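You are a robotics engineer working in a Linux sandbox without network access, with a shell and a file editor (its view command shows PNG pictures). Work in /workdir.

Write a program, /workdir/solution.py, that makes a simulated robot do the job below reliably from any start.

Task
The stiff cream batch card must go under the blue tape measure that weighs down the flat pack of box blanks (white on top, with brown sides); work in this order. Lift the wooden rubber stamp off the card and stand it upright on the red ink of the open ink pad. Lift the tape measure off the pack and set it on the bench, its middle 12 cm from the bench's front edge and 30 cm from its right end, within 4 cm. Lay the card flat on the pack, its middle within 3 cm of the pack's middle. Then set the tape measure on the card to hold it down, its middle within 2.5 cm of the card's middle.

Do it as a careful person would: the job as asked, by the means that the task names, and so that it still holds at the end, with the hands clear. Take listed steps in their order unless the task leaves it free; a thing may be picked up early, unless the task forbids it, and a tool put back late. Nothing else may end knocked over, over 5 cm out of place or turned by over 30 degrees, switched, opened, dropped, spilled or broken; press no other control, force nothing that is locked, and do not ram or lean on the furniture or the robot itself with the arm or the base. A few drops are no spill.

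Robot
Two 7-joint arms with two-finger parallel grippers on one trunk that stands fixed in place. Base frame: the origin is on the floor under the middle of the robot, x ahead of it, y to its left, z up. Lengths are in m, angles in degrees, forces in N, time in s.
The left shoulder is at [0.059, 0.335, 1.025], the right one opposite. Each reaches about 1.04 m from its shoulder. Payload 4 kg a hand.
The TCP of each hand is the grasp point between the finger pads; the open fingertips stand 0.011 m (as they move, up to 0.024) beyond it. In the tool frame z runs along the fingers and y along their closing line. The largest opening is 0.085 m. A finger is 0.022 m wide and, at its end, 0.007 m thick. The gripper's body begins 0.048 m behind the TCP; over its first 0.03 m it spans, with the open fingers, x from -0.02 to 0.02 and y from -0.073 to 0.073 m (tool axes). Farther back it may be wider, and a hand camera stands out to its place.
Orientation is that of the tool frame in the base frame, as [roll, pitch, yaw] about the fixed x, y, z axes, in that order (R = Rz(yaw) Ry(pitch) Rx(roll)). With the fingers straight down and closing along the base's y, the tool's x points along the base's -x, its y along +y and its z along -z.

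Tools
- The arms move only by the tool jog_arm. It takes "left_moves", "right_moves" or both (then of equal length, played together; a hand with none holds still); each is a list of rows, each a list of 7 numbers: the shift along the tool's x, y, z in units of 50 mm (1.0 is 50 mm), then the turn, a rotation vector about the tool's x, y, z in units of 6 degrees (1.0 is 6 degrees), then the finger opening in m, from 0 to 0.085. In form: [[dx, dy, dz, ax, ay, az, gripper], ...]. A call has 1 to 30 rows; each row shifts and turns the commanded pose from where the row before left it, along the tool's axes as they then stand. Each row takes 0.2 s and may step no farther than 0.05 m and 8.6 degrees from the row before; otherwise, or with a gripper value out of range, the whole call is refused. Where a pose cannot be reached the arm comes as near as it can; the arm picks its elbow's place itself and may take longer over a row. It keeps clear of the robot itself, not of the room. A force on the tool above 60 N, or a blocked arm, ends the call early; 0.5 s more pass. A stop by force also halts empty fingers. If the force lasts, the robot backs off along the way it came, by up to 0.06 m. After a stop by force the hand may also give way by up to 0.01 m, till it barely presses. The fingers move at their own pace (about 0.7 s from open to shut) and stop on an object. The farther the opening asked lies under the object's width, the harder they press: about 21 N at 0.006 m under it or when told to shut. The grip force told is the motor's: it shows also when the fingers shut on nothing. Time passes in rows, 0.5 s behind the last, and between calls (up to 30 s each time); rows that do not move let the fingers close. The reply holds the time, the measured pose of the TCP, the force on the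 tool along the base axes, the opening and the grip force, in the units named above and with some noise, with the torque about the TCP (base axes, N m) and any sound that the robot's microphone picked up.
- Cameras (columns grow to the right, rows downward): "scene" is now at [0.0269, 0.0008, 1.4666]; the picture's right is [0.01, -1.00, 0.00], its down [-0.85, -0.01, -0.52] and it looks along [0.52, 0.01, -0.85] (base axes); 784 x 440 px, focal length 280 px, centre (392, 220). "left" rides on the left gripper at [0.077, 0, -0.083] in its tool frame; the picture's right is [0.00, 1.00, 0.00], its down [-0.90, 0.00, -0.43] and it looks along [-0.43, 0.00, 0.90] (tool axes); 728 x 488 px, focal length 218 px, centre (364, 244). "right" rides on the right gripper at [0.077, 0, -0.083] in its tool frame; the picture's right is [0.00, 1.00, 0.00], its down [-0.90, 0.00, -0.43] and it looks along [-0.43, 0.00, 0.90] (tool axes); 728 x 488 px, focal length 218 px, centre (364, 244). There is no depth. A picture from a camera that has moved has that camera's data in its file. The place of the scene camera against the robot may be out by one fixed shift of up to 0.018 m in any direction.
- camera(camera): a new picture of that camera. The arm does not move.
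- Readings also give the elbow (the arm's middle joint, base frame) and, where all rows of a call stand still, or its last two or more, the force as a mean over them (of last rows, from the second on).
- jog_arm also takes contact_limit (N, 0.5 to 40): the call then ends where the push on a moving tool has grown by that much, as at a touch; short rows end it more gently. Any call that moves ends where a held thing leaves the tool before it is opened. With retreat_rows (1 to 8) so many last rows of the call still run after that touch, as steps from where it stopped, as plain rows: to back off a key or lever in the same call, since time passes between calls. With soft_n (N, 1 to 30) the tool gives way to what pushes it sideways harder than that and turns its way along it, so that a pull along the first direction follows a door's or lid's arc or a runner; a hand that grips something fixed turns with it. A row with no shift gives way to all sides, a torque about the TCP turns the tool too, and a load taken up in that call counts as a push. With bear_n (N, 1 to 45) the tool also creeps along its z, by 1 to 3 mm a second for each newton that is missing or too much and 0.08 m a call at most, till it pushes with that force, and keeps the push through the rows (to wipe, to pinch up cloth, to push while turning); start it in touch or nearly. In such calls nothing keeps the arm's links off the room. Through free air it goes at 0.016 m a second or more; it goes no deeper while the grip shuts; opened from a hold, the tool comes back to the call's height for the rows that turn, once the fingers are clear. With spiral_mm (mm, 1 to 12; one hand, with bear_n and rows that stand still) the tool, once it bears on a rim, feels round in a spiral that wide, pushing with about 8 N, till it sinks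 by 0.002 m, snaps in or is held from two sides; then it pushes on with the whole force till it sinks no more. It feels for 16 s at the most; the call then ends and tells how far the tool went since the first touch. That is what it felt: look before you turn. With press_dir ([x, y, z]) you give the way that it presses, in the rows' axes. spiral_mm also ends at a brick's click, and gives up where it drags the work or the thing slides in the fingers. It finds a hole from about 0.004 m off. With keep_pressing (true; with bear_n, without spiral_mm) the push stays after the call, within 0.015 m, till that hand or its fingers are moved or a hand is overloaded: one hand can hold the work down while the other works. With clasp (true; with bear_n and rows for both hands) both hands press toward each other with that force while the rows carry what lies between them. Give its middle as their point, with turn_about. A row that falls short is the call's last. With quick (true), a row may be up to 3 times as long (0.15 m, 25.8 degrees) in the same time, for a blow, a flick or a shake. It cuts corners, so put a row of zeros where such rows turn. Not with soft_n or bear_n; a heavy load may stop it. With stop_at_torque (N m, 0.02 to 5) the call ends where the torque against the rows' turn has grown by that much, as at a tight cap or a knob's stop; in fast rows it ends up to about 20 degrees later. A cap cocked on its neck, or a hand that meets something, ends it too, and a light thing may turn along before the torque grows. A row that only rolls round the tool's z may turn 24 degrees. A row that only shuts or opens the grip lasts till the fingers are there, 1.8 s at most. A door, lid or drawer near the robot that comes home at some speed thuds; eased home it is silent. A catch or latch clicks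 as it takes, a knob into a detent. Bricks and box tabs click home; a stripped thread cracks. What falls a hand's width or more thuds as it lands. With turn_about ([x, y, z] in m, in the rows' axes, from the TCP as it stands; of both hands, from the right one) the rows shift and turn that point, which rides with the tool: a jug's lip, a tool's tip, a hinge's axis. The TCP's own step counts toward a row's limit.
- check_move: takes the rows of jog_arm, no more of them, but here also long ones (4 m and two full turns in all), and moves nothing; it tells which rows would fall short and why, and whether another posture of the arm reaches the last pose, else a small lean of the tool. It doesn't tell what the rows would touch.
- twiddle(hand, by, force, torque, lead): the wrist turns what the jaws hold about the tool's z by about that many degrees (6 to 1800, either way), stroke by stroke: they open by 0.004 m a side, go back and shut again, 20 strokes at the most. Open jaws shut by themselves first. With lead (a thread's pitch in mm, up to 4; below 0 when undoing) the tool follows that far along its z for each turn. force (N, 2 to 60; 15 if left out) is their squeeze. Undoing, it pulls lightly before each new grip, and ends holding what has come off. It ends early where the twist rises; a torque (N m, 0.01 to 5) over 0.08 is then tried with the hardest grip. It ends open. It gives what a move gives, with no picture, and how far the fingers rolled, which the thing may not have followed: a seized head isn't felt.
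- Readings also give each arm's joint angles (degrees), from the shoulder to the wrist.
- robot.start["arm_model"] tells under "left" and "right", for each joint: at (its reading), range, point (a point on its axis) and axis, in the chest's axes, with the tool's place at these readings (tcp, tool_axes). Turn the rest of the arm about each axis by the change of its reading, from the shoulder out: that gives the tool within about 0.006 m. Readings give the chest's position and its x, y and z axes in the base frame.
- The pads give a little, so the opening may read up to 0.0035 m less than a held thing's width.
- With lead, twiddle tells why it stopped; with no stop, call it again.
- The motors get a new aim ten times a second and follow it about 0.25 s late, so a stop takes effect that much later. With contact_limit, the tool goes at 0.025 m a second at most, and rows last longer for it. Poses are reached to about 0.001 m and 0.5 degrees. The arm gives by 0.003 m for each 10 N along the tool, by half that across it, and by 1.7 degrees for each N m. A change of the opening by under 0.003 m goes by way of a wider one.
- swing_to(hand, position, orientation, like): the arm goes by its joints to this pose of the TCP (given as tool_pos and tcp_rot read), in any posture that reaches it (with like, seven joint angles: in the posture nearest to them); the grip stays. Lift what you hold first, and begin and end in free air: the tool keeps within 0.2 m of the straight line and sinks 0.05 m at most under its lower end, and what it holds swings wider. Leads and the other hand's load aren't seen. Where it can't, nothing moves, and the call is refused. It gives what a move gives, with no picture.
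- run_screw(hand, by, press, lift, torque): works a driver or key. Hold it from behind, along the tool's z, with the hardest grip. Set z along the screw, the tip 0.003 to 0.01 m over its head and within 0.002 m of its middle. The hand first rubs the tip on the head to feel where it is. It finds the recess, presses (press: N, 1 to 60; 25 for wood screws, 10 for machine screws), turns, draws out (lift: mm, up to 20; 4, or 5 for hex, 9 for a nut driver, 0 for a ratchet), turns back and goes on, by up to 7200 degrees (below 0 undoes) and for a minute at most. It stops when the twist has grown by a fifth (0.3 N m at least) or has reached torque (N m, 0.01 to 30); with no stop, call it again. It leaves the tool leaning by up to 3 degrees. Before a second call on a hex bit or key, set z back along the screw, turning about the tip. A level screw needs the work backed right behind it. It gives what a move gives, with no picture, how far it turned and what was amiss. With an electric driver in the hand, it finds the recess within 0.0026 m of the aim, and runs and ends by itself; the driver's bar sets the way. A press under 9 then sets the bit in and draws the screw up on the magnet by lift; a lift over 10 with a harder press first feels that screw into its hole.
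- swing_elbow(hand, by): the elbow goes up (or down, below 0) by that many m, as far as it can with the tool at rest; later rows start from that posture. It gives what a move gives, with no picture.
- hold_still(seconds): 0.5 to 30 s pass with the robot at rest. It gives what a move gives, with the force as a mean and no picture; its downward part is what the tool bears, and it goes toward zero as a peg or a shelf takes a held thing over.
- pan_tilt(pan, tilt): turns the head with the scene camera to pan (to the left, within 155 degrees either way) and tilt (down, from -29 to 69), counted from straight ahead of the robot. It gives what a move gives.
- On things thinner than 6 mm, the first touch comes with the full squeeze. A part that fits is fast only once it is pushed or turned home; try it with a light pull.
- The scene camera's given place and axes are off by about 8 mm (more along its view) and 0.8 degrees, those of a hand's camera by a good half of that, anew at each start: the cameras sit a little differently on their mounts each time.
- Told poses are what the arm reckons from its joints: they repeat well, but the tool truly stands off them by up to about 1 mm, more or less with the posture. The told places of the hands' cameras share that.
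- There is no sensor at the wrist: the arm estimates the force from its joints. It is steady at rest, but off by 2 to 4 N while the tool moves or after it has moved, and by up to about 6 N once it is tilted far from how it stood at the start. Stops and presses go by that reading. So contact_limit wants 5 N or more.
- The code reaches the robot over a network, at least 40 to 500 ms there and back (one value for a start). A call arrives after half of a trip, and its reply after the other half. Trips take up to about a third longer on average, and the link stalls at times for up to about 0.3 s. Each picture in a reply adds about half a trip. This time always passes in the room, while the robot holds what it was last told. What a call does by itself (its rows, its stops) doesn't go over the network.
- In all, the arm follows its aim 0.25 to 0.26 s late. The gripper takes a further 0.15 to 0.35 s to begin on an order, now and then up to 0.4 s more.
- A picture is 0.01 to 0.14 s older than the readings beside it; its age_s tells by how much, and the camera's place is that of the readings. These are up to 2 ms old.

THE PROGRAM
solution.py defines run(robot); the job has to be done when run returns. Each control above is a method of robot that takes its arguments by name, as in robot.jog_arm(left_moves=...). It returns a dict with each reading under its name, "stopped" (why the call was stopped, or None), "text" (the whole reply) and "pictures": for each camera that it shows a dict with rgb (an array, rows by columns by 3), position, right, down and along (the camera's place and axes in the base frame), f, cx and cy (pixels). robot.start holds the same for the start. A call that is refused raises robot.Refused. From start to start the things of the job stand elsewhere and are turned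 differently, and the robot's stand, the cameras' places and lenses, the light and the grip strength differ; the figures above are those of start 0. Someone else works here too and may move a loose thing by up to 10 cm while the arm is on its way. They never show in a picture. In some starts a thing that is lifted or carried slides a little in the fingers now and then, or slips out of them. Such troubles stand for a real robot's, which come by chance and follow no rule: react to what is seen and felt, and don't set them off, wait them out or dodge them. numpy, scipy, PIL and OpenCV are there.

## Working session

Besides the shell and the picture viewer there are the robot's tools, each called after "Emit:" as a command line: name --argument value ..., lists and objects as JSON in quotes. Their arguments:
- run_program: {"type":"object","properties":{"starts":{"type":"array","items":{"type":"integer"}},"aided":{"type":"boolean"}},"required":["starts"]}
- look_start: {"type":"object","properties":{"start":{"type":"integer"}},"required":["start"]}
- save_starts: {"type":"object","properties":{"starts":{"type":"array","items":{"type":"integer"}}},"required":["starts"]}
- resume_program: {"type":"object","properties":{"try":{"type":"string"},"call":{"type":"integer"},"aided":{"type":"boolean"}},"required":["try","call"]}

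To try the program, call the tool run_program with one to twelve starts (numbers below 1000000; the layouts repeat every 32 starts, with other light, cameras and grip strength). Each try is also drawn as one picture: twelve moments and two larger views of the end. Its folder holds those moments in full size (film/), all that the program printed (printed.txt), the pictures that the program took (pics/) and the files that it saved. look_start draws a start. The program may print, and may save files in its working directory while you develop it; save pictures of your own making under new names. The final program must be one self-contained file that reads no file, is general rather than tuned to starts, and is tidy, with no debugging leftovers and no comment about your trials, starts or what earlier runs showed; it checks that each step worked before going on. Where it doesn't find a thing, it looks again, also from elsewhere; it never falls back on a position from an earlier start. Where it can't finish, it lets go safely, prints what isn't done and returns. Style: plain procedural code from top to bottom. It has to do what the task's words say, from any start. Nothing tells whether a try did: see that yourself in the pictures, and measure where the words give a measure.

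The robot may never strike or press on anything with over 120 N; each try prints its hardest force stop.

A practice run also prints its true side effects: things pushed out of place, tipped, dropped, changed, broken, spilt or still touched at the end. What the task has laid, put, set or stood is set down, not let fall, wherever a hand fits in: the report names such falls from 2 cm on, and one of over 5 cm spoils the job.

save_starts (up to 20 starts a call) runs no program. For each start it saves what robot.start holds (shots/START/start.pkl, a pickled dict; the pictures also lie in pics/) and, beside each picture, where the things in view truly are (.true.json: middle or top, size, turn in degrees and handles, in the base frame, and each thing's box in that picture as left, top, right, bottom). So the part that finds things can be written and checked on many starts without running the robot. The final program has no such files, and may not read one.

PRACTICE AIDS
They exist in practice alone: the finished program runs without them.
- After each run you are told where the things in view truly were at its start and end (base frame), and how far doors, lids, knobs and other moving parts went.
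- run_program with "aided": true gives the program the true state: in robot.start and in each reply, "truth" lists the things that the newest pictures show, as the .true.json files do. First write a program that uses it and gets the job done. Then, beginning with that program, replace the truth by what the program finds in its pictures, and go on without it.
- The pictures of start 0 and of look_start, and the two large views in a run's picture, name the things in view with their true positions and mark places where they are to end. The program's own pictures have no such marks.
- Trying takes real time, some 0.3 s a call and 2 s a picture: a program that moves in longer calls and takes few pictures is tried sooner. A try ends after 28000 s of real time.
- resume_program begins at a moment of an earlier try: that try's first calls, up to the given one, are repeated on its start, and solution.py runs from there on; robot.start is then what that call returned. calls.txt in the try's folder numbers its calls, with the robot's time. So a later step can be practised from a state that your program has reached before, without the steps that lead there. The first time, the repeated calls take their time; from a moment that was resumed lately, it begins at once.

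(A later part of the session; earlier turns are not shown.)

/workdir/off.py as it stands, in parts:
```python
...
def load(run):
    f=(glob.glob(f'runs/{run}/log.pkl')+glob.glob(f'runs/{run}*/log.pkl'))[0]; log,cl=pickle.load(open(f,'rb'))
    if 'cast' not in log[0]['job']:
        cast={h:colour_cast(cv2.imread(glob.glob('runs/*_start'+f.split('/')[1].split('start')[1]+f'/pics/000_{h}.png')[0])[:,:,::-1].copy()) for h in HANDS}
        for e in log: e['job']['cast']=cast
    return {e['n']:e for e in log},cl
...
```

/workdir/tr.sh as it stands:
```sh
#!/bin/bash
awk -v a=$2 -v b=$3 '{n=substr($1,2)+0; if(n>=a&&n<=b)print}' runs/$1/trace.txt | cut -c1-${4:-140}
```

Emit:
run_program --starts '[268,400,401,402,403,404,405,406,407,408,409,410]' --aided true

```text
start 268: the program ran to its end; ended at 397 s after 223 calls; force stops 0; side effects: none; picture: runs/038_start268/film.png
truly, at the start (base frame, m): rubber stamp middle [0.59, -0.08, 0.82], turned -90.0 degrees; pad top [0.824, -0.222, 0.794], turned -95.0 degrees; tape measure middle [0.65, 0.16, 0.853], turned -90.0 degrees; checking bench top top [0.64, 0.25, 0.78], turned -90.0 degrees; batch card middle [0.59, -0.08, 0.78], turned -90.0 degrees; pack of box blanks middle [0.65, 0.2, 0.8], turned 0.0 degrees; sample box flap middle [0.817, 0.08, 0.876], turned to -0.0 degrees (shut 0.0, open 150.0)
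truly, at the end (base frame, m): rubber stamp middle [0.824, -0.22, 0.833], turned -94.0 degrees; pad top [0.824, -0.222, 0.794], turned -95.0 degrees; tape measure middle [0.65, 0.186, 0.854], turned -120.0 degrees; checking bench top top [0.64, 0.25, 0.78], turned -90.0 degrees; batch card middle [0.649, 0.184, 0.82], turned -90.0 degrees; pack of box blanks middle [0.65, 0.2, 0.8], turned 0.0 degrees; light bulb middle [0.819, 0.427, 0.83], turned -70.0 degrees; light bulb middle [0.819, 0.489, 0.83], turned -90.0 degrees; light bulb middle [0.819, 0.551, 0.83], turned -110.0 degrees
truly, parts that move: sample box flap turns from 0 (shut) to 150 (open) degrees: -0 at the start, -0 to -0 on the way, -0 at the end; empty bulb box flap turns from 0 (shut) to 150 (open) degrees: 125 at the start, 125 to 125 on the way, 125 at the end; empty bulb box flap turns from 0 (shut) to 150 (open) degrees: 125 at the start, 125 to 125 on the way, 125 at the end; empty bulb box flap turns from 0 (shut) to 150 (open) degrees: 125 at the start, 125 to 125 on the way, 125 at the end; print button slides from 0 (shut) to 4 (open) mm: -0 at the start, -0 to -0 on the way, -0 at the end; voltage dial turns from 0 (shut) to 120 (open) degrees: 60 at the start, 60 to 60 on the way, 60 at the end; spray bottle trigger turns from 0 (shut) to 20 (open) degrees: -0 at the start, -0 to -0 on the way, -0 at the end
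Done.
7 steps [223 397s] END cpu 38

start 400: the program ran to its end; ended at 356 s after 212 calls; force stops 0; side effects: none; picture: runs/038_start400/film.png
truly, at the start (base frame, m): rubber stamp middle [0.59, -0.08, 0.82], turned -90.0 degrees; pad top [0.916, -0.246, 0.794], turned -3.0 degrees; tape measure middle [0.65, 0.16, 0.853], turned -90.0 degrees; checking bench top top [0.64, 0.25, 0.78], turned -90.0 degrees; batch card middle [0.59, -0.08, 0.78], turned -90.0 degrees; pack of box blanks middle [0.65, 0.2, 0.8], turned 0.0 degrees
truly, at the end (base frame, m): rubber stamp middle [0.913, -0.248, 0.833], turned 179.0 degrees; pad top [0.916, -0.246, 0.794], turned -3.0 degrees; tape measure middle [0.649, 0.186, 0.854], turned -121.0 degrees; checking bench top top [0.64, 0.25, 0.78], turned -90.0 degrees; batch card middle [0.649, 0.184, 0.82], turned -91.0 degrees; pack of box blanks middle [0.65, 0.2, 0.8], turned 0.0 degrees; light bulb middle [0.819, 0.427, 0.83], turned -70.0 degrees; light bulb middle [0.819, 0.489, 0.83], turned -90.0 degrees; light bulb middle [0.819, 0.551, 0.83], turned -110.0 degrees
truly, parts that move: sample box flap turns from 0 (shut) to 150 (open) degrees: -0 at the start, -0 to -0 on the way, -0 at the end; empty bulb box flap turns from 0 (shut) to 150 (open) degrees: 125 at the start, 125 to 125 on the way, 125 at the end; empty bulb box flap turns from 0 (shut) to 150 (open) degrees: 125 at the start, 125 to 125 on the way, 125 at the end; spray bottle trigger turns from 0 (shut) to 20 (open) degrees: -0 at the start, -0 to -0 on the way, -0 at the end; print button slides from 0 (shut) to 4 (open) mm: -0 at the start, -0 to -0 on the way, -0 at the end; empty bulb box flap turns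 from 0 (shut) to 150 (open) degrees: 125 at the start, 125 to 125 on the way, 125 at the end; voltage dial turns from 0 (shut) to 120 (open) degrees: 60 at the start, 60 to 60 on the way, 60 at the end
Done.
6 steps [212 356s] END cpu 37

start 401: the program ran to its end; ended at 368 s after 224 calls; force stops 0; side effects: none; picture: runs/038_start401/film.png
truly, at the start (base frame, m): rubber stamp middle [0.59, -0.08, 0.82], turned -90.0 degrees; pad top [0.748, -0.059, 0.794], turned -163.0 degrees; tape measure middle [0.65, 0.16, 0.853], turned -90.0 degrees; checking bench top top [0.64, 0.25, 0.78], turned -90.0 degrees; batch card middle [0.59, -0.08, 0.78], turned -90.0 degrees; pack of box blanks middle [0.65, 0.2, 0.8], turned 0.0 degrees
truly, at the end (base frame, m): rubber stamp middle [0.748, -0.057, 0.833], turned -159.0 degrees; pad top [0.748, -0.059, 0.794], turned -163.0 degrees; tape measure middle [0.651, 0.183, 0.854], turned -120.0 degrees; checking bench top top [0.64, 0.25, 0.78], turned -90.0 degrees; batch card middle [0.653, 0.184, 0.82], turned -91.0 degrees; pack of box blanks middle [0.65, 0.2, 0.8], turned 0.0 degrees; light bulb middle [0.819, 0.427, 0.83], turned -70.0 degrees; light bulb middle [0.819, 0.489, 0.83], turned -90.0 degrees; light bulb middle [0.819, 0.551, 0.83], turned -110.0 degrees
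truly, parts that move: sample box flap turns from 0 (shut) to 150 (open) degrees: -0 at the start, -0 to -0 on the way, -0 at the end; empty bulb box flap turns from 0 (shut) to 150 (open) degrees: 125 at the start, 125 to 125 on the way, 125 at the end; empty bulb box flap turns from 0 (shut) to 150 (open) degrees: 125 at the start, 125 to 125 on the way, 125 at the end; empty bulb box flap turns from 0 (shut) to 150 (open) degrees: 125 at the start, 125 to 125 on the way, 125 at the end; print button slides from 0 (shut) to 4 (open) mm: -0 at the start, -0 to -0 on the way, -0 at the end; voltage dial turns from 0 (shut) to 120 (open) degrees: 60 at the start, 60 to 60 on the way, 60 at the end; spray bottle trigger turns from 0 (shut) to 20 (open) degrees: -0 at the start, -0 to -0 on the way, -0 at the end
Done.
7 steps [224 368s] END cpu 36

start 402: the program ran to its end; ended at 318 s after 203 calls; force stops 0; side effects: none; picture: runs/038_start402/film.png
truly, at the start (base frame, m): rubber stamp middle [0.59, -0.08, 0.82], turned -90.0 degrees; pad top [0.73, -0.241, 0.794], turned -162.0 degrees; tape measure middle [0.65, 0.16, 0.853], turned -90.0 degrees; checking bench top top [0.64, 0.25, 0.78], turned -90.0 degrees; batch card middle [0.59, -0.08, 0.78], turned -90.0 degrees; pack of box blanks middle [0.65, 0.2, 0.8], turned 0.0 degrees; ink pad middle [0.742, -0.275, 0.788], turned -162.0 degrees; sample box flap middle [0.817, 0.08, 0.876], turned to -0.0 degrees (shut 0.0, open 150.0)
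truly, at the end (base frame, m): rubber stamp middle [0.727, -0.24, 0.833], turned -163.0 degrees; pad top [0.73, -0.241, 0.794], turned -162.0 degrees; tape measure middle [0.648, 0.187, 0.854], turned -120.0 degrees; checking bench top top [0.64, 0.25, 0.78], turned -90.0 degrees; batch card middle [0.648, 0.185, 0.82], turned -90.0 degrees; pack of box blanks middle [0.65, 0.2, 0.8], turned 0.0 degrees; light bulb middle [0.819, 0.427, 0.83], turned -70.0 degrees; ink pad middle [0.742, -0.275, 0.788], turned -162.0 degrees; light bulb middle [0.819, 0.489, 0.83], turned -90.0 degrees; light bulb middle [0.819, 0.551, 0.83], turned -110.0 degrees
truly, parts that move: sample box flap turns from 0 (shut) to 150 (open) degrees: -0 at the start, -0 to -0 on the way, -0 at the end; empty bulb box flap turns from 0 (shut) to 150 (open) degrees: 125 at the start, 125 to 125 on the way, 125 at the end; empty bulb box flap turns from 0 (shut) to 150 (open) degrees: 125 at the start, 125 to 125 on the way, 125 at the end; empty bulb box flap turns from 0 (shut) to 150 (open) degrees: 125 at the start, 125 to 125 on the way, 125 at the end; print button slides from 0 (shut) to 4 (open) mm: -0 at the start, -0 to -0 on the way, -0 at the end; spray bottle trigger turns from 0 (shut) to 20 (open) degrees: -0 at the start, -0 to -0 on the way, -0 at the end; voltage dial turns from 0 (shut) to 120 (open) degrees: 60 at the start, 60 to 60 on the way, 60 at the end
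Done.
6 steps [203 318s] END cpu 36

start 403: the program ran to its end; ended at 374 s after 218 calls; force stops 0; side effects: none; picture: runs/038_start403/film.png
truly, at the start (base frame, m): rubber stamp middle [0.64, 0.02, 0.82], turned -90.0 degrees; pad top [0.798, -0.006, 0.794], turned -168.0 degrees; tape measure middle [0.7, 0.26, 0.853], turned -90.0 degrees; checking bench top top [0.69, 0.35, 0.78], turned -90.0 degrees; batch card middle [0.64, 0.02, 0.78], turned -90.0 degrees; pack of box blanks middle [0.7, 0.3, 0.8], turned 0.0 degrees
truly, at the end (base frame, m): rubber stamp middle [0.797, -0.004, 0.833], turned -166.0 degrees; pad top [0.798, -0.006, 0.794], turned -168.0 degrees; tape measure middle [0.701, 0.284, 0.854], turned -60.0 degrees; checking bench top top [0.69, 0.35, 0.78], turned -90.0 degrees; batch card middle [0.701, 0.286, 0.82], turned -90.0 degrees; pack of box blanks middle [0.7, 0.3, 0.8], turned 0.0 degrees
truly, parts that move: sample box flap turns from 0 (shut) to 150 (open) degrees: -0 at the start, -0 to -0 on the way, -0 at the end; empty bulb box flap turns from 0 (shut) to 150 (open) degrees: 125 at the start, 125 to 125 on the way, 125 at the end; empty bulb box flap turns from 0 (shut) to 150 (open) degrees: 125 at the start, 125 to 125 on the way, 125 at the end; empty bulb box flap turns from 0 (shut) to 150 (open) degrees: 125 at the start, 125 to 125 on the way, 125 at the end; print button slides from 0 (shut) to 4 (open) mm: -0 at the start, -0 to -0 on the way, -0 at the end; printer lid turns from 0 (shut) to 100 (open) degrees: -0 at the start, -0 to -0 on the way, -0 at the end; spray bottle trigger turns from 0 (shut) to 20 (open) degrees: -0 at the start, -0 to -0 on the way,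 -0 at the end; voltage dial turns from 0 (shut) to 120 (open) degrees: 60 at the start, 60 to 60 on the way, 60 at the end
Done.
6 steps [218 374s] END cpu 38

start 404: the program ran to its end; ended at 318 s after 204 calls; force stops 0; side effects: none; picture: runs/038_start404/film.png
truly, at the start (base frame, m): rubber stamp middle [0.64, -0.08, 0.82], turned -90.0 degrees; pad top [0.83, -0.228, 0.794], turned 4.0 degrees; tape measure middle [0.7, 0.16, 0.853], turned -90.0 degrees; checking bench top top [0.69, 0.25, 0.78], turned -90.0 degrees; batch card middle [0.64, -0.08, 0.78], turned -90.0 degrees; pack of box blanks middle [0.7, 0.2, 0.8], turned 0.0 degrees
truly, at the end (base frame, m): rubber stamp middle [0.832, -0.237, 0.833], turned -178.0 degrees; pad top [0.83, -0.228, 0.794], turned 4.0 degrees; tape measure middle [0.702, 0.191, 0.854], turned -121.0 degrees; checking bench top top [0.69, 0.25, 0.78], turned -90.0 degrees; batch card middle [0.701, 0.188, 0.82], turned -91.0 degrees; pack of box blanks middle [0.7, 0.2, 0.8], turned 0.0 degrees
truly, parts that move: sample box flap turns from 0 (shut) to 150 (open) degrees: -0 at the start, -0 to -0 on the way, -0 at the end; empty bulb box flap turns from 0 (shut) to 150 (open) degrees: 125 at the start, 125 to 125 on the way, 125 at the end; empty bulb box flap turns from 0 (shut) to 150 (open) degrees: 125 at the start, 125 to 125 on the way, 125 at the end; empty bulb box flap turns from 0 (shut) to 150 (open) degrees: 125 at the start, 125 to 125 on the way, 125 at the end; print button slides from 0 (shut) to 4 (open) mm: -0 at the start, -0 to -0 on the way, -0 at the end; voltage dial turns from 0 (shut) to 120 (open) degrees: 60 at the start, 60 to 60 on the way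, 60 at the end
Done.
6 steps [204 318s] END cpu 36

start 405: the program ran to its end; ended at 309 s after 203 calls; force stops 0; side effects: none; picture: runs/038_start405/film.png
truly, at the start (base frame, m): rubber stamp middle [0.54, -0.03, 0.82], turned -90.0 degrees; pad top [0.661, -0.181, 0.794], turned -61.0 degrees; tape measure middle [0.6, 0.21, 0.853], turned -90.0 degrees; checking bench top top [0.59, 0.3, 0.78], turned -90.0 degrees; batch card middle [0.54, -0.03, 0.78], turned -90.0 degrees; pack of box blanks middle [0.6, 0.25, 0.8], turned 0.0 degrees; sample box flap middle [0.767, 0.13, 0.876], turned to -0.0 degrees (shut 0.0, open 150.0); ink pad middle [0.693, -0.163, 0.788], turned -61.0 degrees; sample box middle [0.77, 0.13, 0.828], turned -90.0 degrees; empty bulb box flap middle [0.813, 0.21, 0.901], turned to 125.0 degrees (shut 0.0, open 150.0); empty bulb box middle [0.77, 0.21, 0.828], turned -90.0 degrees; empty bulb box flap middle [0.813, 0.29, 0.901], turned to 125.0 degrees (shut 0.0, open 150.0); empty bulb box middle [0.77, 0.29, 0.828], turned -90.0 degrees
truly, at the end (base frame, m): rubber stamp middle [0.663, -0.182, 0.833], turned -58.0 degrees; pad top [0.661, -0.181, 0.794], turned -60.0 degrees; tape measure middle [0.601, 0.237, 0.854], turned -120.0 degrees; checking bench top top [0.59, 0.3, 0.78], turned -90.0 degrees; batch card middle [0.6, 0.236, 0.82], turned -90.0 degrees; pack of box blanks middle [0.6, 0.25, 0.8], turned 0.0 degrees; light bulb middle [0.769, 0.477, 0.83], turned -70.0 degrees; light bulb middle [0.769, 0.539, 0.83], turned -90.0 degrees; empty bulb box flap middle [0.813, 0.29, 0.901], turned to 125.0 degrees (shut 0.0, open 150.0); empty bulb box middle [0.77, 0.29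, 0.828], turned -90.0 degrees; sponge middle [0.78, -0.38, 0.796]; light bulb middle [0.769, 0.601, 0.83], turned -110.0 degrees; ink pad middle [0.693, -0.163, 0.788], turned -60.0 degrees; empty bulb box flap middle [0.813, 0.21, 0.901], turned to 125.0 degrees (shut 0.0, open 150.0); empty bulb box middle [0.77, 0.21, 0.828], turned -90.0 degrees
truly, parts that move: sample box flap turns from 0 (shut) to 150 (open) degrees: -0 at the start, -0 to -0 on the way, -0 at the end; empty bulb box flap turns from 0 (shut) to 150 (open) degrees: 125 at the start, 125 to 125 on the way, 125 at the end; empty bulb box flap turns from 0 (shut) to 150 (open) degrees: 125 at the start, 125 to 125 on the way, 125 at the end; empty bulb box flap turns from 0 (shut) to 150 (open) degrees: 125 at the start, 125 to 125 on the way, 125 at the end; print button slides from 0 (shut) to 4 (open) mm: -0 at the start, -0 to -0 on the way, -0 at the end
Done.
6 steps [203 308s] END cpu 36

start 406: the program ran to its end; ended at 317 s after 211 calls; force stops 0; side effects: none; picture: runs/038_start406/film.png
truly, at the start (base frame, m): rubber stamp middle [0.64, 0.02, 0.82], turned -90.0 degrees; pad top [0.775, -0.058, 0.794], turned -146.0 degrees; tape measure middle [0.7, 0.26, 0.853], turned -90.0 degrees; batch card middle [0.64, 0.02, 0.78], turned -90.0 degrees; pack of box blanks middle [0.7, 0.3, 0.8], turned 0.0 degrees
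truly, at the end (base frame, m): rubber stamp middle [0.775, -0.06, 0.833], turned -145.0 degrees; pad top [0.775, -0.058, 0.794], turned -146.0 degrees; tape measure middle [0.703, 0.284, 0.854], turned -61.0 degrees; checking bench top top [0.69, 0.35, 0.78], turned -90.0 degrees; batch card middle [0.703, 0.285, 0.82], turned -91.0 degrees; pack of box blanks middle [0.7, 0.3, 0.8], turned 0.0 degrees
truly, parts that move: sample box flap turns from 0 (shut) to 150 (open) degrees: -0 at the start, -0 to -0 on the way, -0 at the end; empty bulb box flap turns from 0 (shut) to 150 (open) degrees: 125 at the start, 125 to 125 on the way, 125 at the end; empty bulb box flap turns from 0 (shut) to 150 (open) degrees: 125 at the start, 125 to 125 on the way, 125 at the end; empty bulb box flap turns from 0 (shut) to 150 (open) degrees: 125 at the start, 125 to 125 on the way, 125 at the end; voltage dial turns from 0 (shut) to 120 (open) degrees: 60 at the start, 60 to 60 on the way, 60 at the end; tester's switch turns from 0 (shut) to 90 (open) degrees: 0 at the start, 0 to 0 on the way, 0 at the end
Done.
6 steps [211 317s] END cpu 36

start 407: the program ran to its end; ended at 423 s after 209 calls; force stops 0; side effects: none; picture: runs/038_start407/film.png
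truly, at the start (base frame, m): rubber stamp middle [0.59, -0.03, 0.82], turned -90.0 degrees; pad top [0.794, -0.122, 0.794], turned -166.0 degrees; tape measure middle [0.65, 0.21, 0.853], turned -90.0 degrees; checking bench top top [0.64, 0.3, 0.78], turned -90.0 degrees; batch card middle [0.59, -0.03, 0.78], turned -90.0 degrees; pack of box blanks middle [0.65, 0.25, 0.8], turned 0.0 degrees
truly, at the end (base frame, m): rubber stamp middle [0.793, -0.119, 0.833], turned -164.0 degrees; pad top [0.794, -0.122, 0.794], turned -166.0 degrees; tape measure middle [0.65, 0.234, 0.854], turned -60.0 degrees; checking bench top top [0.64, 0.3, 0.78], turned -90.0 degrees; batch card middle [0.649, 0.236, 0.82], turned -89.0 degrees; pack of box blanks middle [0.65, 0.25, 0.8], turned 0.0 degrees; light bulb middle [0.819, 0.477, 0.83], turned -70.0 degrees; light bulb middle [0.819, 0.539, 0.83], turned -90.0 degrees
truly, parts that move: sample box flap turns from 0 (shut) to 150 (open) degrees: -0 at the start, -0 to -0 on the way, -0 at the end; empty bulb box flap turns from 0 (shut) to 150 (open) degrees: 125 at the start, 125 to 125 on the way, 125 at the end; empty bulb box flap turns from 0 (shut) to 150 (open) degrees: 125 at the start, 125 to 125 on the way, 125 at the end; print button slides from 0 (shut) to 4 (open) mm: -0 at the start, -0 to -0 on the way, -0 at the end; empty bulb box flap turns from 0 (shut) to 150 (open) degrees: 125 at the start, 125 to 125 on the way, 125 at the end; voltage dial turns from 0 (shut) to 120 (open) degrees: 60 at the start, 60 to 60 on the way, 60 at the end; spray bottle trigger turns from 0 (shut) to 20 (open) degrees: -0 at the start, -0 to -0 on the way, -0 at the end
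Done.
6 steps [209 423s] END cpu 37

start 408: the program ran to its end; ended at 394 s after 216 calls; force stops 0; side effects: none; picture: runs/038_start408/film.png
truly, at the start (base frame, m): rubber stamp middle [0.59, 0.02, 0.82], turned -90.0 degrees; pad top [0.779, -0.003, 0.794], turned 170.0 degrees; tape measure middle [0.65, 0.26, 0.853], turned -90.0 degrees; checking bench top top [0.64, 0.35, 0.78], turned -90.0 degrees; batch card middle [0.59, 0.02, 0.78], turned -90.0 degrees; pack of box blanks middle [0.65, 0.3, 0.8], turned 0.0 degrees
truly, at the end (base frame, m): rubber stamp middle [0.78, -0.005, 0.833], turned -12.0 degrees; pad top [0.779, -0.003, 0.794], turned 170.0 degrees; tape measure middle [0.654, 0.276, 0.854], turned -60.0 degrees; checking bench top top [0.64, 0.35, 0.78], turned -90.0 degrees; batch card middle [0.649, 0.285, 0.82], turned -90.0 degrees; pack of box blanks middle [0.65, 0.3, 0.8], turned 0.0 degrees; light bulb middle [0.819, 0.527, 0.83], turned -70.0 degrees; empty bulb box flap middle [0.863, 0.34, 0.901], turned to 125.0 degrees (shut 0.0, open 150.0); empty bulb box middle [0.82, 0.34, 0.828], turned -90.0 degrees
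truly, parts that move: sample box flap turns from 0 (shut) to 150 (open) degrees: -0 at the start, -0 to -0 on the way, -0 at the end; empty bulb box flap turns from 0 (shut) to 150 (open) degrees: 125 at the start, 125 to 125 on the way, 125 at the end; empty bulb box flap turns from 0 (shut) to 150 (open) degrees: 125 at the start, 125 to 125 on the way, 125 at the end; empty bulb box flap turns from 0 (shut) to 150 (open) degrees: 125 at the start, 125 to 125 on the way, 125 at the end; print button slides from 0 (shut) to 4 (open) mm: -0 at the start, -0 to -0 on the way, -0 at the end
Done.
6 steps [216 394s] END cpu 34

start 409: the program ran to its end; ended at 352 s after 206 calls; force stops 0; side effects: none; picture: runs/038_start409/film.png
truly, at the start (base frame, m): rubber stamp middle [0.64, -0.03, 0.82], turned -90.0 degrees; pad top [0.755, -0.095, 0.794], turned -119.0 degrees; tape measure middle [0.7, 0.21, 0.853], turned -90.0 degrees; checking bench top top [0.69, 0.3, 0.78], turned -90.0 degrees; batch card middle [0.64, -0.03, 0.78], turned -90.0 degrees; pack of box blanks middle [0.7, 0.25, 0.8], turned 0.0 degrees; ink pad middle [0.787, -0.113, 0.788], turned -119.0 degrees
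truly, at the end (base frame, m): rubber stamp middle [0.755, -0.094, 0.833], turned -119.0 degrees; pad top [0.755, -0.095, 0.794], turned -119.0 degrees; tape measure middle [0.702, 0.234, 0.854], turned -30.0 degrees; checking bench top top [0.69, 0.3, 0.78], turned -90.0 degrees; batch card middle [0.7, 0.235, 0.82], turned -90.0 degrees; pack of box blanks middle [0.7, 0.25, 0.8], turned 0.0 degrees
truly, parts that move: sample box flap turns from 0 (shut) to 150 (open) degrees: -0 at the start, -0 to -0 on the way, -0 at the end; empty bulb box flap turns from 0 (shut) to 150 (open) degrees: 125 at the start, 125 to 125 on the way, 125 at the end; empty bulb box flap turns from 0 (shut) to 150 (open) degrees: 125 at the start, 125 to 125 on the way, 125 at the end; empty bulb box flap turns from 0 (shut) to 150 (open) degrees: 125 at the start, 125 to 125 on the way, 125 at the end; voltage dial turns from 0 (shut) to 120 (open) degrees: 60 at the start, 60 to 60 on the way, 60 at the end; spray bottle trigger turns from 0 (shut) to 20 (open) degrees: -0 at the start, -0 to -0 on the way, -0 at the end; print button slides from 0 (shut) to 4 (open) mm: -0 at the start, -0 to -0 on the way, -0 at the end
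Done.
6 steps [206 352s] END cpu 37

start 410: the program ran to its end; ended at 317 s after 204 calls; force stops 0; side effects: none; picture: runs/038_start410/film.png
truly, at the start (base frame, m): rubber stamp middle [0.54, -0.08, 0.82], turned -90.0 degrees; pad top [0.76, -0.238, 0.794], turned -165.0 degrees; tape measure middle [0.6, 0.16, 0.853], turned -90.0 degrees; checking bench top top [0.59, 0.25, 0.78], turned -90.0 degrees; batch card middle [0.54, -0.08, 0.78], turned -90.0 degrees; pack of box blanks middle [0.6, 0.2, 0.8], turned 0.0 degrees; sample box flap middle [0.767, 0.08, 0.876], turned to -0.0 degrees (shut 0.0, open 150.0); empty bulb box flap middle [0.813, 0.16, 0.901], turned to 125.0 degrees (shut 0.0, open 150.0)
truly, at the end (base frame, m): rubber stamp middle [0.758, -0.237, 0.833], turned -165.0 degrees; pad top [0.76, -0.238, 0.794], turned -165.0 degrees; tape measure middle [0.601, 0.187, 0.854], turned -121.0 degrees; checking bench top top [0.59, 0.25, 0.78], turned -90.0 degrees; batch card middle [0.601, 0.185, 0.82], turned -91.0 degrees; pack of box blanks middle [0.6, 0.2, 0.8], turned 0.0 degrees; light bulb middle [0.769, 0.427, 0.83], turned -70.0 degrees; light bulb middle [0.769, 0.489, 0.83], turned -90.0 degrees; light bulb middle [0.769, 0.551, 0.83], turned -110.0 degrees; sponge middle [0.78, -0.43, 0.796]; empty bulb box flap middle [0.813, 0.24, 0.901], turned to 125.0 degrees (shut 0.0, open 150.0); light bulb middle [0.769, 0.613, 0.83], turned -130.0 degrees; empty bulb box middle [0.77, 0.24, 0.828], turned -90.0 degrees; bulb tray middle [0.8, 0.52, 0.795], turned -90.0 degrees; ink pad middle [0.769, -0.273, 0.788], turned -165.0 degrees
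truly, parts that move: sample box flap turns from 0 (shut) to 150 (open) degrees: -0 at the start, -0 to -0 on the way, -0 at the end; empty bulb box flap turns from 0 (shut) to 150 (open) degrees: 125 at the start, 125 to 125 on the way, 125 at the end; empty bulb box flap turns from 0 (shut) to 150 (open) degrees: 125 at the start, 125 to 125 on the way, 125 at the end; empty bulb box flap turns from 0 (shut) to 150 (open) degrees: 125 at the start, 125 to 125 on the way, 125 at the end; spray bottle trigger turns from 0 (shut) to 20 (open) degrees: -0 at the start, -0 to -0 on the way, -0 at the end; print button slides from 0 (shut) to 4 (open) mm: -0 at the start, -0 to -0 on the way, -0 at the end
Done.
6 steps [204 317s] END cpu 37
```

```bash
cd /workdir && ./tr.sh 038_start404 17 60 | cut -c1-150; python - <<'E'
import pickle,glob,numpy as np
out=[]
for p in sorted(glob.glob('runs/03[678]*/log.pkl')):
    log,_=pickle.load(open(p,'rb'))
    b=next((e['truth']['checking bench top'] for e in log if 'checking bench top' in e['truth']),None)
    es=[e for e in log if e['job']['print'] is not None and 'tape measure' in e['truth']]
    if not b or not es: continue
    t=es[0]['truth']['tape measure']['centre']; c=b.get('top',b.get('centre')); L,W=max(b['size'][:2]),sorted(b['size'][:2])[0]
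    out.append((t[0]-(c[0]-W/2),t[1]-(c[1]-L/2)))
a=np.array(out); print(b['size'],len(a),'front',a[:,0].min().round(3),a[:,0].max().round(3),'right end',a[:,1].min().round(3),a[:,1].max().round(3)); print(b)
E
```

```text
[18 46s] calib 19 1.0 z 0.7787
[18 46s] calib 20 1.0 z 0.7791
[18 46s]    sight pack 8 [0.702 0.202 0.779] 90 L=0.96 err [2 2] -0
[18 46s]    sight ink 8 [ 0.829 -0.23   0.779] 3 L=0.96 err [-1 -2] -1
[18 46s]    sight card 8 [ 0.64  -0.081  0.779] 90 L=0.93 err [ 0 -1] -0
[18 46s]    sight stamp 8 [ 0.64  -0.081  0.779] 90 L=0.99 err [ 0 -1] 0
[18 46s]    sight tape 8 [0.702 0.16  0.819] 88 L=0.79 err [2 0] -2
[18 46s] bench [ 0.5455 -0.6034  0.7791] -0.26
[18 46s] STEP stand_stamp_on_ink
[19 46s]    choose right 2.68 [-105.  -30.    0.] [-192.  -30.    0.]  [ 0.64  -0.081  0.841]
[21 55s]    sight stamp right [ 0.639 -0.083  0.779] 90 L=1.00 err [-1 -3] 0
[24 57s]    sight stamp 2 [ 0.639 -0.082  0.779] 89 L=1.00 err [-1 -2] -1
[26 63s]    pick_up True 0.0303
[27 63s]    carry 1.0 rise 0.025 [-192.  -30.    0.]
[42 73s]    sight ink right [ 0.831 -0.23   0.779] 3 L=1.00 err [ 1 -2] -1
[48 76s]    sight ink 2 [ 0.83  -0.23   0.779] 4 L=0.98 err [ 0 -2] -0
[50 82s]    touch [ 0.8306 -0.2285  0.8549] [-2.5, 0.6, 0.0] 0.0303
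[54 88s]    truth rubber [ 0.832 -0.237  0.833] yaw -178.0 d [  0  -5 -27] tilt 0
[54 88s]    sight ink right [ 0.83  -0.229  0.779] 3 L=0.98 err [ 0 -1] -1
[54 88s]    sight stamp right [ 0.831 -0.238  0.793] 2 L=0.98 err [-1 -1] 0
[54 88s] STEP set_tape_aside
[55 88s]    choose right 2.28 [-92. -50.   0.] [-120.  -50.    0.]  [0.702 0.16  0.859]
[57 92s]    sight tape right [0.699 0.157 0.819] 90 L=0.84 err [-1 -3] 0
[60 94s]    sight tape 2 [0.7   0.158 0.819] 88 L=0.83 err [ 0 -2] -2
[1.24, 0.24] 31 front 0.095 0.104 right end 0.06 0.081
{'name': 'checking bench top', 'top': [0.59, 0.25, 0.78], 'size': [1.24, 0.24], 'yaw': -90.0}
```

```bash
cd /workdir && cat build.sh && ./build.sh final && wc -l solution.py && awk 'length>120' solution.py | head && grep -n "DEV" solution.py | head; grep -n "open(\|pickle\|truth" solution.py | head
```

```text
#!/bin/bash
cd /workdir
cat src/a_head.py src/b_see.py src/c_move.py src/d_survey.py src/e_carry.py src/f_card.py src/g_main.py > clean.py
if [ "$1" = final ]; then cp clean.py solution.py; else cat clean.py src/z_dev.py > solution.py; fi
python -c "import ast;ast.parse(open('solution.py').read())"; python -m pyflakes clean.py 2>/dev/null; wc -l clean.py
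1475 clean.py
1475 solution.py
```

```bash
cd /workdir && ls; ls runs | tail -20; cat ev.sh
```

```text
base.py
build.sh
cases.pkl
cast.pkl
clean.py
clean_old.py
cols.py
ev.sh
final_v1.py
kin.py
mont.py
off.py
pics
resume.py
runs
shots
shots.pkl
solution.py
src
src_bak_018
start0
summ.py
t1.py
t10.py
t11.py
t12.py
t13.py
t14.py
t15.py
t16.py
t17.py
t18.py
t19.py
t2.py
t20.py
t21.py
t22.py
t23.py
t24.py
t25.py
t26.py
t27.py
t28.py
t3.py
t30.py
t31.py
t32.py
t33.py
t34.py
t35.py
t36.py
t37.py
t38.py
t4.py
t5.py
t6.py
t7.py
t8.py
t9.py
tr.sh
util.py
view
wb.pkl
x1.py
x2.py
x3.py
x4.py
x5.py
037_start216
037_start231
037_start246
037_start268
037_start270
037_start275
037_start280
037_start289
038_start268
038_start400
038_start401
038_start402
038_start403
038_start404
038_start405
038_start406
038_start407
038_start408
038_start409
038_start410
#!/bin/bash
# compact list of notable events
for d in "$@"; do echo "== $d"; grep -E 'STEP|STOPPED|REFUSED|SHORT|False|NONE [0-9]|carry NONE|LYING|SLIDE|text|check|calib' $d/trace.txt | sed -E 's/^\[([0-9]+) [0-9]+s\] +/\1 /; s/STEP //' | cut -c1-140 | paste -sd'|' ; done
```

View /workdir/start0/pics/000_scene.png

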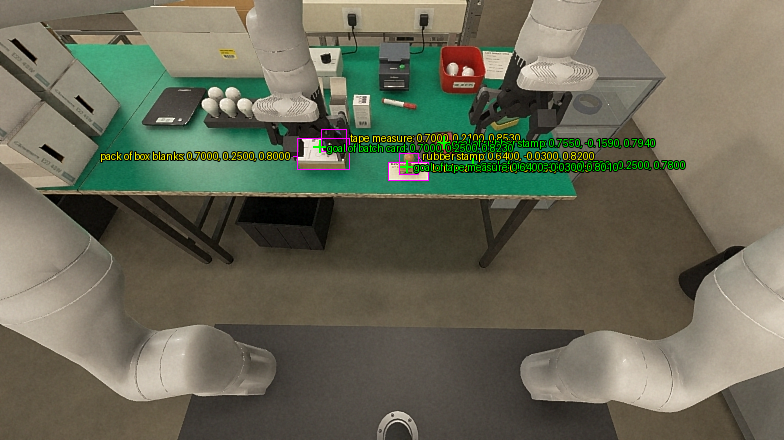

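```bash
cd /workdir && ls start0 start0/pics; cat shots/0/pics/*scene*.true.json 2>/dev/null | head -120; cat src/g_main.py
```

```text
start0:
pics

start0/pics:
000_left.json
000_left.png
000_right.json
000_right.png
000_scene.json
000_scene.png
{"time_s": 0.0, "things": [{"name": "rubber stamp", "centre": [0.64, -0.03, 0.82], "size": [0.062, 0.032, 0.078], "yaw": -90.0, "tilt": 0, "foot_top_z": [0.781, 0.859], "handles": [[0.64, -0.03, 0.841]], "box": [399, 153, 418, 174]}, {"name": "pad", "top": [0.755, -0.159, 0.794], "size": [0.096, 0.058], "yaw": 7.0}, {"name": "tape measure", "centre": [0.7, 0.21, 0.853], "size": [0.072, 0.032, 0.067], "yaw": -90.0, "tilt": 1, "foot_top_z": [0.82, 0.887], "box": [321, 129, 346, 151]}, {"name": "batch card", "centre": [0.64, -0.03, 0.78], "size": [0.127, 0.076, 0.001], "yaw": -90.0, "tilt": 0, "foot_top_z": [0.78, 0.781], "box": [388, 162, 428, 180]}, {"name": "pack of box blanks", "centre": [0.7, 0.25, 0.8], "size": [0.111, 0.151, 0.04], "yaw": 0.0, "tilt": 0, "foot_top_z": [0.78, 0.82], "box": [297, 138, 349, 169]}]}# ---------------------------------------------------------------- the job

MOST_TRIES = 7


def stamp_is_on_ink(job):
    stamp, ink = job["things"]["stamp"], job["things"]["ink"]
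    return rests_on(stamp, ink) and all(is_over(ink, corner, -0.002) for corner in parts_of(stamp)[0])


def tape_is_aside(job):
    tape = job["things"]["tape"]
    return np.linalg.norm(tape["at"] - tape_spot(job)) < 0.03 and not tape["lying"]


def tape_is_on_card(job):
    tape, card = job["things"]["tape"], job["things"]["card"]
    return rests_on(tape, card) and distance(tape["at"], card["at"]) < 0.017


def card_is_on_pack(job):
    """A card that offers no edge to push, being flush or weighed down, is given more leeway."""
    card, pack = job["things"]["card"], job["things"]["pack"]
    settled = tape_is_on_card(job) or worst_overhang(job)[0] < 0.005
    return rests_on(card, pack) and distance(card["at"], pack["at"]) < (0.028 if settled else 0.022)


def stand_stamp_on_ink(job):
    transfer(job, "stamp", places_on_ink, ("ink",))


def set_tape_aside(job):
    transfer(job, "tape", places_aside, ())


def set_tape_on_card(job):
    transfer(job, "tape", places_on_card, ("pack", "card"))


def next_step(job):
    """What to do next, going by where the things were last seen; None when the job is done."""
    card = job["things"]["card"]
    if not stamp_is_on_ink(job):
        return stand_stamp_on_ink
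    if card_is_on_pack(job):
        return None if tape_is_on_card(job) else set_tape_on_card
    if not tape_is_aside(job):
        return set_tape_aside
    if job["print"] is None:
        return find_card
    if rests_on(card, job["things"]["pack"]):
        return push_card_onto_pack
    if in_frame(job["bench"], card["at"])[0] > CARD_INSET + 0.004:
        return push_card_to_edge
    return lift_card_onto_pack


def work(job):
    """Take step after step; each ends with a look, so that one that went wrong comes up again."""
    tries = {}
    while step := next_step(job):
        tries[step] = tries.get(step, 0) + 1
        if tries[step] > MOST_TRIES:
            raise GiveUp("could not " + step.__name__.replace("_", " "))
        for hand in HANDS:
            if is_contorted(job, hand):
                stand_by(job, hand)
        step(job)
        if next_step(job) is None:
            find(job, "stamp")


def report(job):
    checks = {"the stamp on the ink": stamp_is_on_ink, "the card on the pack": card_is_on_pack,
              "the tape measure on the card": tape_is_on_card}
    undone = [words for words, check in checks.items() if len(job["things"]) < len(SIZE) or not check(job)]
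    print("Not done: " + "; ".join(undone) + "." if undone else "Done.")


def run(robot):
    job = {
        "robot": robot,
        "readings": robot.start,
        "attitude": {hand: attitude_of(tool_pose(robot.start, hand)[1], 140 * SIDE[hand]) for hand in HANDS},
        "opening": {hand: 0.085 for hand in HANDS},
        "cast": {hand: colour_cast(robot.start["pictures"][hand]["rgb"]) for hand in HANDS},
        "mount": {hand: np.zeros(6) for hand in HANDS},
        "bench": {"at": USUAL_BENCH_HEIGHT * UP, "yaw": 0.0},
        "things": {},
        "clutter": cKDTree([np.zeros(3)]),
        "print": None,
        "tried": [],
    }
    try:
        survey(job)
        work(job)
    except (GiveUp, robot.Refused) as reason:
        print("Stopped:", reason)
    for hand in HANDS:
        if job["opening"][hand] == 0.0:
            touch_down(job, hand, job["bench"]["at"][2] + 0.02)
            let_go(job, hand)
        stand_by(job, hand)
    report(job)
```

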